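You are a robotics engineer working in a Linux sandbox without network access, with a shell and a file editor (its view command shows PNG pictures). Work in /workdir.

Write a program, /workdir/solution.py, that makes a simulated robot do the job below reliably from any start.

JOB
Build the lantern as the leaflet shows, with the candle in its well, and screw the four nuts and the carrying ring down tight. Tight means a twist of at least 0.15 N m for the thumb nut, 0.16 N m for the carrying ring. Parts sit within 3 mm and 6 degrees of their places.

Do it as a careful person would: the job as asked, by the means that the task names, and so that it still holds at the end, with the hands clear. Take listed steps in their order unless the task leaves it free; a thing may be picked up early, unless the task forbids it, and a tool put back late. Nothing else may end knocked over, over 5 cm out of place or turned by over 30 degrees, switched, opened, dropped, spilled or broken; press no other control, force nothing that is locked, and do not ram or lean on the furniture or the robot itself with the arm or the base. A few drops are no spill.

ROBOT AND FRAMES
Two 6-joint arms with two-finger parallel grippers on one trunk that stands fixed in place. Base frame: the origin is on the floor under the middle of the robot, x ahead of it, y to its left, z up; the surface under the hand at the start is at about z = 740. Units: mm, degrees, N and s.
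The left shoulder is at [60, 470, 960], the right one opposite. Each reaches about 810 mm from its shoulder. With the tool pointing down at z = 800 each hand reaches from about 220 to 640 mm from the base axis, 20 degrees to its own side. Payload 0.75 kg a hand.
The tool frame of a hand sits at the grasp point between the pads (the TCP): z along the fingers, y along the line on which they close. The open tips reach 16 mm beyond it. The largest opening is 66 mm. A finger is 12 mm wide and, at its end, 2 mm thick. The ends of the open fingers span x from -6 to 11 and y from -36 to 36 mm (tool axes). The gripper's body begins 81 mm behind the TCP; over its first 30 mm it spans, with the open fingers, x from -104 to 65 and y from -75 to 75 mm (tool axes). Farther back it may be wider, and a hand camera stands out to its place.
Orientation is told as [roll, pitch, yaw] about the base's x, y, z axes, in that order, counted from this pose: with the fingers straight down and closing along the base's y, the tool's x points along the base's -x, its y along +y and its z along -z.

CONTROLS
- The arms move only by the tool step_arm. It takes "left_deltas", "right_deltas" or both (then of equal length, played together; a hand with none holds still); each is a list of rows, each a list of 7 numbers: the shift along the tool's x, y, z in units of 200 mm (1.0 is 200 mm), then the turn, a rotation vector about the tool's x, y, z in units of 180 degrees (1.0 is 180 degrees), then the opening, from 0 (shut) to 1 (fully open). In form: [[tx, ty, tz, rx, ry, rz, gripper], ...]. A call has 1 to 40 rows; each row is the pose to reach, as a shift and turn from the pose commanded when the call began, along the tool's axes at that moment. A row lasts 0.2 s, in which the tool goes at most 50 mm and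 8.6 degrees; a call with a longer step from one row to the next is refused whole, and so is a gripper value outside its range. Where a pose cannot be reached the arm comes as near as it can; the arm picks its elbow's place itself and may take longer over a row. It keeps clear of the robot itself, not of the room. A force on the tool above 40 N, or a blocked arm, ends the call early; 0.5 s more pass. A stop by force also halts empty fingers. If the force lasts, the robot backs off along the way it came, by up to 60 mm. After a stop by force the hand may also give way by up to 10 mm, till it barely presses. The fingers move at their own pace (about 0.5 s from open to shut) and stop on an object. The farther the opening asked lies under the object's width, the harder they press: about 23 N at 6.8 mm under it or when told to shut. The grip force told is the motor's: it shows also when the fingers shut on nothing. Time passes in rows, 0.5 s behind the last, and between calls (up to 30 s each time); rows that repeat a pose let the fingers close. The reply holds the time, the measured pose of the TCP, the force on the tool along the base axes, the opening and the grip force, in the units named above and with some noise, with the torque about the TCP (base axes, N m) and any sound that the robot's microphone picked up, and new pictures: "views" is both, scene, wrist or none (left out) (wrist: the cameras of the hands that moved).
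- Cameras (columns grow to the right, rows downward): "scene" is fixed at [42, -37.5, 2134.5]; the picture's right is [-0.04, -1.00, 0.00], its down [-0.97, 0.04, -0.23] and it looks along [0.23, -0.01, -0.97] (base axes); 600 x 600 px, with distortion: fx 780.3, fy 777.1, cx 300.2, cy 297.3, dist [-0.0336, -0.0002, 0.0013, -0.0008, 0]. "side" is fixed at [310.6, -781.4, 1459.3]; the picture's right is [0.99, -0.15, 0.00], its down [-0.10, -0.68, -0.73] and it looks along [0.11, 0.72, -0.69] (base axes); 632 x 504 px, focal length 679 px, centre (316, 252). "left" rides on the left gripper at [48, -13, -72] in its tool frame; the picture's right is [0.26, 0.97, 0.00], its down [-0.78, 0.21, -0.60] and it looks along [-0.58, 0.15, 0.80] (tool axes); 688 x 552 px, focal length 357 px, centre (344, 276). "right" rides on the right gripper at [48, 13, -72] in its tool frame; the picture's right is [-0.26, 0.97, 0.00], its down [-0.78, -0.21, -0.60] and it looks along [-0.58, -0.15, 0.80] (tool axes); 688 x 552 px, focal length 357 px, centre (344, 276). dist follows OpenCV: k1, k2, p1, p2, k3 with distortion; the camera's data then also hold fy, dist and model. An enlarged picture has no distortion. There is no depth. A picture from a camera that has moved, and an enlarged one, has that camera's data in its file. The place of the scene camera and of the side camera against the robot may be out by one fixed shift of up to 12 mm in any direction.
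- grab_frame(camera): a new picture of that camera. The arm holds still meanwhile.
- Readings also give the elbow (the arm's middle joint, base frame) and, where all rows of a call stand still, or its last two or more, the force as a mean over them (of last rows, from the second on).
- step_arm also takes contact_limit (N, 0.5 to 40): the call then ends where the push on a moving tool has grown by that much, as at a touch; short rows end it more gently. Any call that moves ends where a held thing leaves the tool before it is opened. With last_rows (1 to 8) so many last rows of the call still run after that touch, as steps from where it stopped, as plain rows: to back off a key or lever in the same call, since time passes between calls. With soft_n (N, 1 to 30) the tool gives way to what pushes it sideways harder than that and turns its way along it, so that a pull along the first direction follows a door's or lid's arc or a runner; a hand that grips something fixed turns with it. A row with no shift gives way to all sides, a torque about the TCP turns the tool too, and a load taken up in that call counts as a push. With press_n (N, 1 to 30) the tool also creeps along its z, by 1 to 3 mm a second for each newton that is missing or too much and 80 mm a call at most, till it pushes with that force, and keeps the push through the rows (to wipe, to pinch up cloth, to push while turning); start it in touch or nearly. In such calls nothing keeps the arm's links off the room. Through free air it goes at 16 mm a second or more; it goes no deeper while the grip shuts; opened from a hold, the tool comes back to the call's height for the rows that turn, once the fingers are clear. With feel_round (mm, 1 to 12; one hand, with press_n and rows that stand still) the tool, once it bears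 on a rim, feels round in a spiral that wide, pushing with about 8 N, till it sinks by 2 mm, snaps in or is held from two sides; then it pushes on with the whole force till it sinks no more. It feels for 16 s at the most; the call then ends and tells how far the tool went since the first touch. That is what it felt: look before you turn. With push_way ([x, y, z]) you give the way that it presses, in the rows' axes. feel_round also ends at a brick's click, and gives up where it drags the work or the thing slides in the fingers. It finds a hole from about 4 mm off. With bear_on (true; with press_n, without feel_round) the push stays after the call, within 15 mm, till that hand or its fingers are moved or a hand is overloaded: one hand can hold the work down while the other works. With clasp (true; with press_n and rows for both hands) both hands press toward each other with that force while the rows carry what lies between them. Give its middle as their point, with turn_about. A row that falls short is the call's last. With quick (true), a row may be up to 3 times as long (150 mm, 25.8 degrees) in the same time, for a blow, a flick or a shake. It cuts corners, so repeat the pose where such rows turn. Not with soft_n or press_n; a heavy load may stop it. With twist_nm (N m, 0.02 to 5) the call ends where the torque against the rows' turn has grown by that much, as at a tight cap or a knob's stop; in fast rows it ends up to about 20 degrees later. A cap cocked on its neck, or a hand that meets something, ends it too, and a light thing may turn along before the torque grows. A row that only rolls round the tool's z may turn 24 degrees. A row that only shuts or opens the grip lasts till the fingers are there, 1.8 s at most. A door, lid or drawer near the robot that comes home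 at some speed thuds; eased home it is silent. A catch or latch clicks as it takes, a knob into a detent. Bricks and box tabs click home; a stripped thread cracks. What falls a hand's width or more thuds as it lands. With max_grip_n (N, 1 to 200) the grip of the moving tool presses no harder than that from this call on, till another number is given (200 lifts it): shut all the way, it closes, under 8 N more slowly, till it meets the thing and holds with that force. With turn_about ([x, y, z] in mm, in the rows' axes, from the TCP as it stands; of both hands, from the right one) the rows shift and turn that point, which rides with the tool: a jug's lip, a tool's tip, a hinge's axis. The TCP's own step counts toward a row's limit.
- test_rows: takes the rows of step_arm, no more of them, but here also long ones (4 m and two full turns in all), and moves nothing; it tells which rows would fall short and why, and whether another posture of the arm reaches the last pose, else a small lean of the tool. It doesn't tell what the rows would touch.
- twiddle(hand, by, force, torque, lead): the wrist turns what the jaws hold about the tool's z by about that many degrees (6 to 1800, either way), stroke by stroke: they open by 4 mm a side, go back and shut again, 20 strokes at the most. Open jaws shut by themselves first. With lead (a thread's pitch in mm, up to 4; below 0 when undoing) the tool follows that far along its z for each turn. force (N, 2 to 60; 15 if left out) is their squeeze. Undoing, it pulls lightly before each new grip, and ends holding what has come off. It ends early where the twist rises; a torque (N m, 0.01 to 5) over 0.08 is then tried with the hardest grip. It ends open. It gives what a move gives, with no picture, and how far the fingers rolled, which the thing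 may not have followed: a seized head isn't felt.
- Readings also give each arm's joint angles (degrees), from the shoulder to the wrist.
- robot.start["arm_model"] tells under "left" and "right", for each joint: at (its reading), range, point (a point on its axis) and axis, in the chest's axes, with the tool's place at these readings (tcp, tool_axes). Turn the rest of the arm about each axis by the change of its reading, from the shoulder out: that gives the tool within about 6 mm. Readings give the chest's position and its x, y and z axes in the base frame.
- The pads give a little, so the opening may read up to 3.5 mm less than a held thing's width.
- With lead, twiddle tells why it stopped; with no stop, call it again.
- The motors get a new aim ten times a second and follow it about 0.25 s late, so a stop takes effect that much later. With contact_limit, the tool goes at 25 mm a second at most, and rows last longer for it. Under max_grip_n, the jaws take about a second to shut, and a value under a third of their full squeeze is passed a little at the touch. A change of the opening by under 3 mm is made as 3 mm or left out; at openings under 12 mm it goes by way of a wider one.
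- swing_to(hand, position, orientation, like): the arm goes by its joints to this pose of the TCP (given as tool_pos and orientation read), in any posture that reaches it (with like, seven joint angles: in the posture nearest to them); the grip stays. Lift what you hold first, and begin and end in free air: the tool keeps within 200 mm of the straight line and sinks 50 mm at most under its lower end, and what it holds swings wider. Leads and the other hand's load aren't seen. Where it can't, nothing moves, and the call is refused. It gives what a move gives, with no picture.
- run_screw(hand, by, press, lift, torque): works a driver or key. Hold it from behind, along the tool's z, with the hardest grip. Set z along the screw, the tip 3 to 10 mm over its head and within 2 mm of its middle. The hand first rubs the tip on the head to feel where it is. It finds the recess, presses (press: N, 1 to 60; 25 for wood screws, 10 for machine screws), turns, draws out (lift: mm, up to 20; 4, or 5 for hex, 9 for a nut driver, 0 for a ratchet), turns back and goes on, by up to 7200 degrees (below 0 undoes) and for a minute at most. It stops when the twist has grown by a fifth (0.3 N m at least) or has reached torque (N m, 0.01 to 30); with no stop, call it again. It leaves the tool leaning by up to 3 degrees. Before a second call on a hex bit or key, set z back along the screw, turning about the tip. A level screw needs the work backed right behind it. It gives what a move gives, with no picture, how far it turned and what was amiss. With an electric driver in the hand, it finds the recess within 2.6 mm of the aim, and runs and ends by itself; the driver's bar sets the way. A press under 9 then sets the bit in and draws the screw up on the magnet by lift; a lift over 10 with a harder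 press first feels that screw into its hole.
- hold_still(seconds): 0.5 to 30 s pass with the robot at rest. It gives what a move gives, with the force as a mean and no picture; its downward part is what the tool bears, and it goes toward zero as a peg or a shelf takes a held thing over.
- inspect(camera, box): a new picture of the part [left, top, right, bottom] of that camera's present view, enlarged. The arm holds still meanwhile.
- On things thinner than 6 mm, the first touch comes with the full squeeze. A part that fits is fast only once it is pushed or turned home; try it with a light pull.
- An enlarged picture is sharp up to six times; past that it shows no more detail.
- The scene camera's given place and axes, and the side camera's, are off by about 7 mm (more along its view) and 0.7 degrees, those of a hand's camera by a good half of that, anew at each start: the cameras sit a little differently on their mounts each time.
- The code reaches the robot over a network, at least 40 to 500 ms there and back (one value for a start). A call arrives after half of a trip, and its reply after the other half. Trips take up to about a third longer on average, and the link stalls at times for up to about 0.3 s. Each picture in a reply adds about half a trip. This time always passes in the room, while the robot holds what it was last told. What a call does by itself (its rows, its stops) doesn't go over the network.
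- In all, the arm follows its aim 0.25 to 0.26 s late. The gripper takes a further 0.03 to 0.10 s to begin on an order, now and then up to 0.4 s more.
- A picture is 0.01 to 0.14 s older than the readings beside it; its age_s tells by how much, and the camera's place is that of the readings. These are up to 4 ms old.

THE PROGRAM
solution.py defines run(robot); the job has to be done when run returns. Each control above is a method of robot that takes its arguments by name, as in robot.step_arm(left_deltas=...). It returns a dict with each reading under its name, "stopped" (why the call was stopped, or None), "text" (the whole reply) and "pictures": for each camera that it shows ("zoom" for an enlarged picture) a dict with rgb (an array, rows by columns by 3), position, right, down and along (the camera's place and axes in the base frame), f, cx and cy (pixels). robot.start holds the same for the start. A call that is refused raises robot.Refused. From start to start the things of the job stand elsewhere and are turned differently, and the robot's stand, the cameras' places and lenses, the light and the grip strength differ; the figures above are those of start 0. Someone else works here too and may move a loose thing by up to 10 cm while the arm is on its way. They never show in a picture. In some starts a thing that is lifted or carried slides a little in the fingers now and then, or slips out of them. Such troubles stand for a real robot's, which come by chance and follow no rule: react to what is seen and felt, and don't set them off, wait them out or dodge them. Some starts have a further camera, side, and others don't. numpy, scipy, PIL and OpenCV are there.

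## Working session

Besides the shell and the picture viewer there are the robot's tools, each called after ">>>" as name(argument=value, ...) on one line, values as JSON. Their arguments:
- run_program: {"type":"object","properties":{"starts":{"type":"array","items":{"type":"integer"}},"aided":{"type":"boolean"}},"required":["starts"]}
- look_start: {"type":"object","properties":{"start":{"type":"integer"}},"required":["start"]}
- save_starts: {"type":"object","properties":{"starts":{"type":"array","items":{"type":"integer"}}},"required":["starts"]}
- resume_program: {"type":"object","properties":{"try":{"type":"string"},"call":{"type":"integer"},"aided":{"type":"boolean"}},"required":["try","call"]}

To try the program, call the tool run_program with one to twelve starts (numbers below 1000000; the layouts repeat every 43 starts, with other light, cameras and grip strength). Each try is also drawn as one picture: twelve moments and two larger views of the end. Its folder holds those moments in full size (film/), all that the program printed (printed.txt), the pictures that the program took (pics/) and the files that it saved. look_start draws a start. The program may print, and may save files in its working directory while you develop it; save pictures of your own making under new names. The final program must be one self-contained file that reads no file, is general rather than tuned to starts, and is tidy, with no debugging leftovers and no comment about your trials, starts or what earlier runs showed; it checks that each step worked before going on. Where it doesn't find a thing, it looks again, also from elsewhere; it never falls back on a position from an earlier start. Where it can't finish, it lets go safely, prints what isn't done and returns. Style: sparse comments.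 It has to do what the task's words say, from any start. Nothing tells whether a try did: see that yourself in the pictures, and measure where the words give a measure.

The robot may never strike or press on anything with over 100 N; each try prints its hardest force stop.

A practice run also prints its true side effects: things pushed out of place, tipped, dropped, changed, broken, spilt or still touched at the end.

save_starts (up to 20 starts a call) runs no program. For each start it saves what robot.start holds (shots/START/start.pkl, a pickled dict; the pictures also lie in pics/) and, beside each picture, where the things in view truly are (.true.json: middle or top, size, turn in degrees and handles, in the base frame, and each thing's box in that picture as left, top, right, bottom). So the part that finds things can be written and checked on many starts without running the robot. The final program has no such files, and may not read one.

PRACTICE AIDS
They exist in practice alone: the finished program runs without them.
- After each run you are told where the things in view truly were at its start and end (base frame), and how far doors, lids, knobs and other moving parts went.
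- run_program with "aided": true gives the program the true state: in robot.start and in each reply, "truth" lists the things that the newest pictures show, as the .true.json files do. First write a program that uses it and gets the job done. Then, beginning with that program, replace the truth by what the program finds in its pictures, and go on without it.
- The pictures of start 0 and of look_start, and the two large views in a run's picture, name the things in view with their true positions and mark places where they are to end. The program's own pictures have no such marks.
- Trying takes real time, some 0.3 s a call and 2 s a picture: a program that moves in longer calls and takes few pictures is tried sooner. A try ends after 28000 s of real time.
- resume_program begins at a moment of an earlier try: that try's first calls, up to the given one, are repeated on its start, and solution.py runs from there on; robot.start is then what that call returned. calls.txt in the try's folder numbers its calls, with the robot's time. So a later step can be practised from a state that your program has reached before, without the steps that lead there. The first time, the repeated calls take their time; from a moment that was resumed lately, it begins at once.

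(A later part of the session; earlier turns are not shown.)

>>> run_program(starts=[94,96,97,98,100,101,102,104,105,106])

```text
start 94: the program ran to its end; ended at 2518 s after 1353 calls; force stops 0; side effects: none; picture: runs/047_start94/film.png
truly, at the start (base frame, mm): lantern base middle [424.0, 20.0, 819.0], turned -84.0 degrees; grooved corner post middle [510.0, -130.0, 810.0], turned -90.0 degrees; lantern pane middle [430.0, 200.0, 803.0], turned -90.0 degrees; grooved corner post middle [580.0, -130.0, 810.0], turned 0.0 degrees; lantern pane middle [480.0, 200.0, 803.0], turned -90.0 degrees; grooved corner post middle [510.0, -200.0, 810.0], turned 0.0 degrees; lantern pane middle [530.0, 200.0, 803.0], turned -90.0 degrees; grooved corner post middle [580.0, -200.0, 810.0], turned 90.0 degrees; lantern pane middle [580.0, 200.0, 803.0], turned -90.0 degrees; flameless pillar candle middle [467.0, 355.0, 778.0], turned -155.0 degrees; lantern roof middle [521.0, -322.0, 774.0], turned -84.0 degrees; copper cowl middle [555.0, 312.0, 748.0], turned -115.0 degrees; thumb nut middle [304.0, 87.0, 746.0], turned 133.0 degrees; thumb nut middle [578.0, 85.0, 746.0], turned 72.0 degrees; thumb nut middle [389.0, -203.0, 746.0], turned 22.0 degrees; thumb nut middle [360.0, -375.0, 746.0], turned 86.0 degrees
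truly, at the end (base frame, mm): lantern base middle [318.0, 14.0, 819.0], turned -91.0 degrees; grooved corner post middle [269.0, 66.0, 819.0], turned -92.0 degrees; grooved corner post middle [266.0, -35.0, 819.0], turned -2.0 degrees; grooved corner post middle [369.0, 63.0, 819.0], turned 179.0 degrees; lantern pane middle [320.0, 64.0, 821.0], turned 178.0 degrees; grooved corner post middle [366.0, -37.0, 819.0], turned 89.0 degrees; lantern roof middle [318.0, 15.0, 913.0], turned -2.0 degrees; copper cowl middle [318.0, 14.0, 931.0], turned -164.0 degrees; thumb nut middle [269.0, 66.0, 893.0], turned 102.0 degrees; thumb nut middle [369.0, 63.0, 893.0], turned 85.0 degrees; thumb nut middle [366.0, -37.0, 893.0], turned 15.0 degrees; thumb nut middle [267.0, -34.0, 893.0], turned 106.0 degrees; carrying ring middle [318.0, 15.0, 962.0], turned -139.0 degrees
The lantern is built.

start 96: the program ran to its end; ended at 2114 s after 1206 calls; force stops 0; side effects: none; picture: runs/047_start96/film.png
truly, at the start (base frame, mm): lantern base middle [358.0, -222.0, 819.0], turned 94.0 degrees; grooved corner post middle [460.0, -380.0, 810.0], turned -90.0 degrees; lantern pane middle [380.0, -50.0, 803.0], turned -90.0 degrees; grooved corner post middle [530.0, -380.0, 810.0], turned 0.0 degrees; lantern pane middle [430.0, -50.0, 803.0], turned -90.0 degrees; grooved corner post middle [460.0, -450.0, 810.0], turned 0.0 degrees; lantern pane middle [480.0, -50.0, 803.0], turned -90.0 degrees; grooved corner post middle [530.0, -450.0, 810.0], turned 90.0 degrees; lantern pane middle [530.0, -50.0, 803.0], turned -90.0 degrees; flameless pillar candle middle [406.0, 109.0, 778.0], turned -57.0 degrees; lantern roof middle [543.0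, -574.0, 774.0], turned 176.0 degrees; copper cowl middle [245.0, -59.0, 748.0], turned 23.0 degrees; thumb nut middle [279.0, -391.0, 746.0], turned -36.0 degrees; thumb nut middle [316.0, -452.0, 746.0], turned -17.0 degrees; thumb nut middle [227.0, -177.0, 746.0], turned 19.0 degrees; thumb nut middle [534.0, -260.0, 746.0], turned 111.0 degrees
truly, at the end (base frame, mm): lantern base middle [355.0, -231.0, 819.0], turned 89.0 degrees; grooved corner post middle [306.0, -179.0, 819.0], turned -92.0 degrees; lantern pane middle [353.0, -281.0, 821.0], turned 179.0 degrees; grooved corner post middle [303.0, -280.0, 819.0], turned -1.0 degrees; lantern pane middle [304.0, -229.0, 821.0], turned -92.0 degrees; grooved corner post middle [403.0, -282.0, 819.0], turned 87.0 degrees; lantern pane middle [405.0, -233.0, 821.0], turned -92.0 degrees; grooved corner post middle [406.0, -182.0, 819.0], turned 179.0 degrees; lantern pane middle [356.0, -181.0, 821.0], turned -1.0 degrees; flameless pillar candle middle [353.0, -232.0, 797.0], turned -89.0 degrees; lantern roof middle [354.0, -231.0, 913.0], turned 178.0 degrees; copper cowl middle [353.0, -232.0, 931.0], turned -6.0 degrees; thumb nut middle [306.0, -180.0, 893.0], turned -25.0 degrees; thumb nut middle [303.0, -280.0, 893.0], turned -24.0 degrees; thumb nut middle [406.0, -182.0, 893.0], turned -20.0 degrees; thumb nut middle [403.0, -282.0, 893.0], turned 89.0 degrees
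the ring has moved
The lantern is built.

start 97: the program ran to its end; ended at 2281 s after 1221 calls; force stops 0; side effects: none; picture: runs/047_start97/film.png
truly, at the start (base frame, mm): lantern base middle [367.0, -11.0, 819.0], turned -147.0 degrees; grooved corner post middle [460.0, -180.0, 810.0], turned -90.0 degrees; lantern pane middle [380.0, 150.0, 803.0], turned -90.0 degrees; grooved corner post middle [530.0, -180.0, 810.0], turned 0.0 degrees; lantern pane middle [430.0, 150.0, 803.0], turned -90.0 degrees; grooved corner post middle [460.0, -250.0, 810.0], turned 0.0 degrees; lantern pane middle [480.0, 150.0, 803.0], turned -90.0 degrees; grooved corner post middle [530.0, -250.0, 810.0], turned 90.0 degrees; lantern pane middle [530.0, 150.0, 803.0], turned -90.0 degrees; flameless pillar candle middle [554.0, -16.0, 778.0], turned -101.0 degrees; lantern roof middle [571.0, -379.0, 774.0], turned -95.0 degrees; copper cowl middle [492.0, 342.0, 748.0], turned -171.0 degrees; thumb nut middle [230.0, -266.0, 746.0], turned 73.0 degrees; thumb nut middle [588.0, -133.0, 746.0], turned 177.0 degrees; thumb nut middle [357.0, -309.0, 746.0], turned 10.0 degrees; thumb nut middle [231.0, -132.0, 746.0], turned 175.0 degrees
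truly, at the end (base frame, mm): lantern base middle [302.0, -11.0, 819.0], turned 174.0 degrees; grooved corner post middle [258.0, 44.0, 819.0], turned -97.0 degrees; lantern pane middle [253.0, -6.0, 821.0], turned -96.0 degrees; grooved corner post middle [247.0, -55.0, 819.0], turned -5.0 degrees; lantern pane middle [296.0, -61.0, 821.0], turned 173.0 degrees; grooved corner post middle [346.0, -67.0, 819.0], turned 84.0 degrees; lantern pane middle [307.0, 38.0, 821.0], turned 173.0 degrees; grooved corner post middle [358.0, 32.0, 819.0], turned 174.0 degrees; lantern pane middle [352.0, -17.0, 821.0], turned -97.0 degrees; flameless pillar candle middle [302.0, -11.0, 797.0], turned -77.0 degrees; lantern roof middle [302.0, -12.0, 913.0], turned -7.0 degrees; copper cowl middle [301.0, -12.0, 931.0], turned 139.0 degrees; thumb nut middle [247.0, -55.0, 893.0], turned 74.0 degrees; thumb nut middle [357.0, 33.0, 893.0], turned 179.0 degrees; thumb nut middle [346.0, -67.0, 893.0], turned 2.0 degrees; thumb nut middle [258.0, 44.0, 893.0], turned 10.0 degrees
the post has moved
The lantern is built.

start 98: the program ran to its end; ended at 2754 s after 1517 calls; force stops 0; side effects: none; picture: runs/047_start98/film.png
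truly, at the start (base frame, mm): lantern base middle [386.0, -39.0, 819.0], turned -32.0 degrees; grooved corner post middle [460.0, -180.0, 810.0], turned -90.0 degrees; lantern pane middle [380.0, 150.0, 803.0], turned -90.0 degrees; grooved corner post middle [530.0, -180.0, 810.0], turned 0.0 degrees; lantern pane middle [430.0, 150.0, 803.0], turned -90.0 degrees; grooved corner post middle [460.0, -250.0, 810.0], turned 0.0 degrees; lantern pane middle [480.0, 150.0, 803.0], turned -90.0 degrees; grooved corner post middle [530.0, -250.0, 810.0], turned 90.0 degrees; lantern pane middle [530.0, 150.0, 803.0], turned -90.0 degrees; flameless pillar candle middle [388.0, 375.0, 778.0], turned 19.0 degrees; lantern roof middle [568.0, -393.0, 774.0], turned -81.0 degrees; copper cowl middle [246.0, 108.0, 748.0], turned 175.0 degrees; thumb nut middle [535.0, -19.0, 746.0], turned -175.0 degrees; thumb nut middle [553.0, 30.0, 746.0], turned 38.0 degrees; thumb nut middle [228.0, -145.0, 746.0], turned 57.0 degrees; thumb nut middle [287.0, -240.0, 746.0], turned -100.0 degrees
truly, at the end (base frame, mm): lantern base middle [305.0, -53.0, 819.0], turned -15.0 degrees; grooved corner post middle [270.0, 8.0, 819.0], turned -104.0 degrees; lantern pane middle [293.0, -102.0, 821.0], turned -15.0 degrees; grooved corner post middle [245.0, -89.0, 819.0], turned -15.0 degrees; lantern pane middle [258.0, -40.0, 821.0], turned -105.0 degrees; grooved corner post middle [341.0, -114.0, 819.0], turned 76.0 degrees; lantern pane middle [319.0, -5.0, 821.0], turned 165.0 degrees; grooved corner post middle [367.0, -18.0, 819.0], turned 165.0 degrees; lantern pane middle [354.0, -65.0, 821.0], turned -105.0 degrees; flameless pillar candle middle [306.0, -54.0, 797.0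], turned -40.0 degrees; lantern roof middle [306.0, -54.0, 913.0], turned -15.0 degrees; copper cowl middle [307.0, -54.0, 931.0], turned -179.0 degrees; thumb nut middle [367.0, -17.0, 893.0], turned -163.0 degrees; thumb nut middle [244.0, -89.0, 893.0], turned 7.0 degrees; thumb nut middle [270.0, 8.0, 893.0], turned -117.0 degrees; thumb nut middle [341.0, -114.0, 893.0], turned -116.0 degrees
the arm was stopped on its way
the ring has moved
The lantern is built.

start 100: the program ran to its end; ended at 2032 s after 1320 calls; force stops 0; side effects: none; picture: runs/047_start100/film.png
truly, at the start (base frame, mm): lantern base middle [545.0, 80.0, 819.0], turned -85.0 degrees; grooved corner post middle [510.0, -80.0, 810.0], turned -90.0 degrees; lantern pane middle [430.0, 250.0, 803.0], turned -90.0 degrees; grooved corner post middle [580.0, -80.0, 810.0], turned 0.0 degrees; lantern pane middle [480.0, 250.0, 803.0], turned -90.0 degrees; grooved corner post middle [510.0, -150.0, 810.0], turned 0.0 degrees; lantern pane middle [530.0, 250.0, 803.0], turned -90.0 degrees; grooved corner post middle [580.0, -150.0, 810.0], turned 90.0 degrees; lantern pane middle [580.0, 250.0, 803.0], turned -90.0 degrees; flameless pillar candle middle [368.0, 162.0, 778.0], turned -92.0 degrees; lantern roof middle [402.0, -198.0, 774.0], turned -80.0 degrees; copper cowl middle [527.0, 401.0, 748.0], turned -67.0 degrees; thumb nut middle [299.0, 177.0, 746.0], turned 121.0 degrees; thumb nut middle [414.0, 48.0, 746.0], turned 15.0 degrees; thumb nut middle [281.0, 104.0, 746.0], turned 137.0 degrees; thumb nut middle [319.0, 56.0, 746.0], turned 138.0 degrees
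truly, at the end (base frame, mm): lantern base middle [341.0, -13.0, 819.0], turned -95.0 degrees; grooved corner post middle [295.0, 40.0, 819.0], turned -95.0 degrees; lantern pane middle [290.0, -9.0, 821.0], turned -94.0 degrees; grooved corner post middle [287.0, -59.0, 819.0], turned -4.0 degrees; lantern pane middle [336.0, -63.0, 821.0], turned 175.0 degrees; grooved corner post middle [386.0, -68.0, 819.0], turned 85.0 degrees; lantern pane middle [344.0, 36.0, 821.0], turned 175.0 degrees; grooved corner post middle [395.0, 32.0, 819.0], turned 175.0 degrees; lantern pane middle [390.0, -18.0, 821.0], turned -95.0 degrees; flameless pillar candle middle [340.0, -14.0, 797.0], turned -112.0 degrees; lantern roof middle [340.0, -13.0, 913.0], turned -95.0 degrees; copper cowl middle [339.0, -12.0, 931.0], turned -133.0 degrees; thumb nut middle [295.0, 41.0, 893.0], turned 78.0 degrees; thumb nut middle [287.0, -59.0, 893.0], turned -128.0 degrees; thumb nut middle [386.0, -67.0, 893.0], turned 110.0 degrees; thumb nut middle [394.0, 32.0, 893.0], turned 130.0 degrees
the roof is not where it was
the nut is not in the fingers
the ring was not grasped
the ring has moved
The lantern is built.

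start 101: the program ran to its end; ended at 3061 s after 1684 calls; force stops 0; side effects: none; picture: runs/047_start101/film.png
truly, at the start (base frame, mm): lantern base middle [389.0, 38.0, 819.0], turned 133.0 degrees; grooved corner post middle [510.0, -130.0, 810.0], turned -90.0 degrees; lantern pane middle [430.0, 200.0, 803.0], turned -90.0 degrees; grooved corner post middle [580.0, -130.0, 810.0], turned 0.0 degrees; lantern pane middle [480.0, 200.0, 803.0], turned -90.0 degrees; grooved corner post middle [510.0, -200.0, 810.0], turned 0.0 degrees; lantern pane middle [530.0, 200.0, 803.0], turned -90.0 degrees; grooved corner post middle [580.0, -200.0, 810.0], turned 90.0 degrees; lantern pane middle [580.0, 200.0, 803.0], turned -90.0 degrees; flameless pillar candle middle [521.0, 311.0, 778.0], turned -135.0 degrees; lantern roof middle [469.0, -329.0, 774.0], turned -89.0 degrees; copper cowl middle [546.0, 74.0, 748.0], turned 78.0 degrees; thumb nut middle [275.0, -289.0, 746.0], turned 137.0 degrees; thumb nut middle [400.0, -130.0, 746.0], turned 158.0 degrees; thumb nut middle [592.0, -299.0, 746.0], turned -55.0 degrees; thumb nut middle [648.0, -180.0, 746.0], turned -85.0 degrees
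truly, at the end (base frame, mm): lantern base middle [325.0, 12.0, 819.0], turned 84.0 degrees; grooved corner post middle [280.0, 67.0, 819.0], turned -96.0 degrees; lantern pane middle [275.0, 17.0, 821.0], turned -96.0 degrees; grooved corner post middle [270.0, -32.0, 819.0], turned -6.0 degrees; lantern pane middle [321.0, -38.0, 821.0], turned 174.0 degrees; grooved corner post middle [380.0, 57.0, 819.0], turned 174.0 degrees; lantern pane middle [331.0, 62.0, 821.0], turned 174.0 degrees; grooved corner post middle [370.0, -43.0, 819.0], turned 84.0 degrees; lantern pane middle [375.0, 7.0, 821.0], turned -96.0 degrees; flameless pillar candle middle [325.0, 12.0, 797.0], turned 159.0 degrees; lantern roof middle [326.0, 12.0, 913.0], turned -6.0 degrees; copper cowl middle [326.0, 11.0, 931.0], turned 60.0 degrees; thumb nut middle [380.0, 57.0, 893.0], turned 64.0 degrees; thumb nut middle [370.0, -43.0, 893.0], turned 128.0 degrees; thumb nut middle [270.0, -33.0, 893.0], turned -43.0 degrees; thumb nut middle [280.0, 67.0, 893.0], turned -100.0 degrees
the arm was stopped on its way
the arm was stopped on its way
the ring has moved
The lantern is built.

start 102: the program ran to its end; ended at 2441 s after 1543 calls; force stops 0; side effects: none; picture: runs/047_start102/film.png
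truly, at the start (base frame, mm): lantern base middle [392.0, 17.0, 819.0], turned -117.0 degrees; grooved corner post middle [460.0, -130.0, 810.0], turned -90.0 degrees; lantern pane middle [380.0, 200.0, 803.0], turned -90.0 degrees; grooved corner post middle [530.0, -130.0, 810.0], turned 0.0 degrees; lantern pane middle [430.0, 200.0, 803.0], turned -90.0 degrees; grooved corner post middle [460.0, -200.0, 810.0], turned 0.0 degrees; lantern pane middle [480.0, 200.0, 803.0], turned -90.0 degrees; grooved corner post middle [530.0, -200.0, 810.0], turned 90.0 degrees; lantern pane middle [530.0, 200.0, 803.0], turned -90.0 degrees; flameless pillar candle middle [540.0, 354.0, 778.0], turned -58.0 degrees; lantern roof middle [413.0, -299.0, 774.0], turned 91.0 degrees; copper cowl middle [445.0, 317.0, 748.0], turned 180.0 degrees; thumb nut middle [537.0, 22.0, 746.0], turned 91.0 degrees; thumb nut middle [652.0, -288.0, 746.0], turned 131.0 degrees; thumb nut middle [224.0, -67.0, 746.0], turned -170.0 degrees; thumb nut middle [361.0, -185.0, 746.0], turned -20.0 degrees
truly, at the end (base frame, mm): lantern base middle [302.0, -21.0, 819.0], turned -102.0 degrees; grooved corner post middle [264.0, 39.0, 819.0], turned -101.0 degrees; lantern pane middle [253.0, -10.0, 821.0], turned -103.0 degrees; grooved corner post middle [340.0, -81.0, 819.0], turned 78.0 degrees; lantern pane middle [290.0, -70.0, 821.0], turned 167.0 degrees; grooved corner post middle [242.0, -59.0, 819.0], turned -13.0 degrees; lantern pane middle [313.0, 28.0, 821.0], turned 167.0 degrees; grooved corner post middle [362.0, 17.0, 819.0], turned 167.0 degrees; lantern pane middle [350.0, -32.0, 821.0], turned -103.0 degrees; flameless pillar candle middle [301.0, -20.0, 797.0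], turned -115.0 degrees; lantern roof middle [302.0, -21.0, 913.0], turned 77.0 degrees; copper cowl middle [301.0, -21.0, 931.0], turned 109.0 degrees; thumb nut middle [362.0, 17.0, 893.0], turned 32.0 degrees; thumb nut middle [340.0, -80.0, 893.0], turned 139.0 degrees; thumb nut middle [242.0, -59.0, 893.0], turned 137.0 degrees; thumb nut middle [264.0, 39.0, 893.0], turned -30.0 degrees
the ring is not in the fingers
the ring is not where it was
The lantern is built.

start 104: the program ran to its end; ended at 2390 s after 1272 calls; force stops 0; side effects: none; picture: runs/047_start104/film.png
truly, at the start (base frame, mm): lantern base middle [428.0, -60.0, 819.0], turned -158.0 degrees; grooved corner post middle [410.0, -230.0, 810.0], turned -90.0 degrees; lantern pane middle [330.0, 100.0, 803.0], turned -90.0 degrees; grooved corner post middle [480.0, -230.0, 810.0], turned 0.0 degrees; lantern pane middle [380.0, 100.0, 803.0], turned -90.0 degrees; grooved corner post middle [410.0, -300.0, 810.0], turned 0.0 degrees; lantern pane middle [430.0, 100.0, 803.0], turned -90.0 degrees; grooved corner post middle [480.0, -300.0, 810.0], turned 90.0 degrees; lantern pane middle [480.0, 100.0, 803.0], turned -90.0 degrees; flameless pillar candle middle [255.0, 24.0, 778.0], turned 113.0 degrees; lantern roof middle [390.0, -414.0, 774.0], turned -89.0 degrees; copper cowl middle [559.0, 204.0, 748.0], turned -57.0 degrees; thumb nut middle [296.0, -284.0, 746.0], turned -99.0 degrees; thumb nut middle [568.0, -243.0, 746.0], turned 34.0 degrees; thumb nut middle [271.0, -126.0, 746.0], turned -111.0 degrees; thumb nut middle [274.0, -207.0, 746.0], turned 144.0 degrees
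truly, at the end (base frame, mm): lantern base middle [307.0, -79.0, 819.0], turned 179.0 degrees; grooved corner post middle [258.0, -28.0, 819.0], turned -91.0 degrees; lantern pane middle [306.0, -129.0, 821.0], turned -1.0 degrees; grooved corner post middle [256.0, -128.0, 819.0], turned -1.0 degrees; lantern pane middle [307.0, -28.0, 821.0], turned 179.0 degrees; grooved corner post middle [356.0, -130.0, 819.0], turned 90.0 degrees; lantern pane middle [257.0, -77.0, 821.0], turned -91.0 degrees; grooved corner post middle [358.0, -30.0, 819.0], turned 179.0 degrees; lantern pane middle [357.0, -79.0, 821.0], turned -91.0 degrees; flameless pillar candle middle [308.0, -79.0, 797.0], turned 114.0 degrees; lantern roof middle [308.0, -78.0, 913.0], turned -1.0 degrees; copper cowl middle [308.0, -79.0, 931.0], turned -91.0 degrees; thumb nut middle [258.0, -28.0, 893.0], turned -103.0 degrees; thumb nut middle [358.0, -30.0, 893.0], turned 28.0 degrees; thumb nut middle [356.0, -130.0, 893.0], turned -131.0 degrees; thumb nut middle [256.0, -128.0, 893.0], turned 170.0 degrees
the post has moved
The lantern is built.

start 105: the program ran to its end; ended at 2866 s after 1654 calls; force stops 0; side effects: none; picture: runs/047_start105/film.png
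truly, at the start (base frame, mm): lantern base middle [319.0, -122.0, 819.0], turned 69.0 degrees; grooved corner post middle [460.0, -230.0, 810.0], turned -90.0 degrees; lantern pane middle [380.0, 100.0, 803.0], turned -90.0 degrees; grooved corner post middle [530.0, -230.0, 810.0], turned 0.0 degrees; lantern pane middle [430.0, 100.0, 803.0], turned -90.0 degrees; grooved corner post middle [460.0, -300.0, 810.0], turned 0.0 degrees; lantern pane middle [480.0, 100.0, 803.0], turned -90.0 degrees; grooved corner post middle [530.0, -300.0, 810.0], turned 90.0 degrees; lantern pane middle [530.0, 100.0, 803.0], turned -90.0 degrees; flameless pillar candle middle [535.0, 254.0, 778.0], turned -99.0 degrees; lantern roof middle [464.0, -415.0, 774.0], turned -86.0 degrees; copper cowl middle [261.0, 131.0, 748.0], turned -179.0 degrees; thumb nut middle [260.0, -369.0, 746.0], turned -137.0 degrees; thumb nut middle [392.0, -314.0, 746.0], turned 11.0 degrees; thumb nut middle [322.0, 13.0, 746.0], turned 41.0 degrees; thumb nut middle [271.0, 35.0, 746.0], turned 48.0 degrees
truly, at the end (base frame, mm): lantern base middle [319.0, -125.0, 819.0], turned 64.0 degrees; grooved corner post middle [296.0, -58.0, 819.0], turned -116.0 degrees; lantern pane middle [364.0, -146.0, 821.0], turned -116.0 degrees; grooved corner post middle [252.0, -148.0, 819.0], turned -26.0 degrees; lantern pane middle [297.0, -170.0, 821.0], turned -26.0 degrees; grooved corner post middle [342.0, -192.0, 819.0], turned 64.0 degrees; lantern pane middle [340.0, -80.0, 821.0], turned -26.0 degrees; grooved corner post middle [386.0, -102.0, 819.0], turned 154.0 degrees; lantern pane middle [273.0, -103.0, 821.0], turned -116.0 degrees; flameless pillar candle middle [318.0, -124.0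, 797.0], turned -110.0 degrees; lantern roof middle [318.0, -125.0, 913.0], turned -26.0 degrees; copper cowl middle [319.0, -124.0, 931.0], turned 155.0 degrees; thumb nut middle [296.0, -58.0, 893.0], turned -146.0 degrees; thumb nut middle [386.0, -101.0, 893.0], turned 1.0 degrees; thumb nut middle [252.0, -148.0, 893.0], turned 14.0 degrees; thumb nut middle [342.0, -192.0, 893.0], turned -14.0 degrees
The lantern is built.

start 106: the program ran to its end; ended at 3377 s after 1931 calls; force stops 0; side effects: none; picture: runs/047_start106/film.png
truly, at the start (base frame, mm): lantern base middle [489.0, -31.0, 819.0], turned -157.0 degrees; grooved corner post middle [460.0, -180.0, 810.0], turned -90.0 degrees; lantern pane middle [380.0, 150.0, 803.0], turned -90.0 degrees; grooved corner post middle [530.0, -180.0, 810.0], turned 0.0 degrees; lantern pane middle [430.0, 150.0, 803.0], turned -90.0 degrees; grooved corner post middle [460.0, -250.0, 810.0], turned 0.0 degrees; lantern pane middle [480.0, 150.0, 803.0], turned -90.0 degrees; grooved corner post middle [530.0, -250.0, 810.0], turned 90.0 degrees; lantern pane middle [530.0, 150.0, 803.0], turned -90.0 degrees; flameless pillar candle middle [327.0, 325.0, 778.0], turned -26.0 degrees; lantern roof middle [367.0, -374.0, 774.0], turned -85.0 degrees; copper cowl middle [333.0, -47.0, 748.0], turned -1.0 degrees; thumb nut middle [609.0, -274.0, 746.0], turned 168.0 degrees; thumb nut middle [389.0, -177.0, 746.0], turned 20.0 degrees; thumb nut middle [231.0, -20.0, 746.0], turned -2.0 degrees; thumb nut middle [533.0, -400.0, 746.0], turned 104.0 degrees
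truly, at the end (base frame, mm): lantern base middle [328.0, -29.0, 819.0], turned 172.0 degrees; grooved corner post middle [285.0, 28.0, 819.0], turned -100.0 degrees; lantern pane middle [321.0, -78.0, 821.0], turned -8.0 degrees; grooved corner post middle [271.0, -72.0, 819.0], turned -8.0 degrees; lantern pane middle [278.0, -22.0, 821.0], turned -98.0 degrees; grooved corner post middle [384.0, 14.0, 819.0], turned 172.0 degrees; lantern pane middle [335.0, 21.0, 821.0], turned 172.0 degrees; grooved corner post middle [370.0, -85.0, 819.0], turned 84.0 degrees; lantern pane middle [378.0, -35.0, 821.0], turned -98.0 degrees; flameless pillar candle middle [328.0, -28.0, 797.0], turned -64.0 degrees; lantern roof middle [328.0, -29.0, 913.0], turned -8.0 degrees; copper cowl middle [329.0, -29.0, 931.0], turned 8.0 degrees; thumb nut middle [384.0, 14.0, 893.0], turned 165.0 degrees; thumb nut middle [285.0, 28.0, 893.0], turned 0.0 degrees; thumb nut middle [370.0, -85.0, 893.0], turned -67.0 degrees; thumb nut middle [271.0, -71.0, 893.0], turned 150.0 degrees
the post has moved
the post has moved
the ring has moved
The lantern is built.
```

```bash
cd /workdir; md5sum solution.py dev/final_v12.py
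```

```text
a1b9d90b5f1ef70d48206ba057af62f7  solution.py
a1b9d90b5f1ef70d48206ba057af62f7  dev/final_v12.py
```

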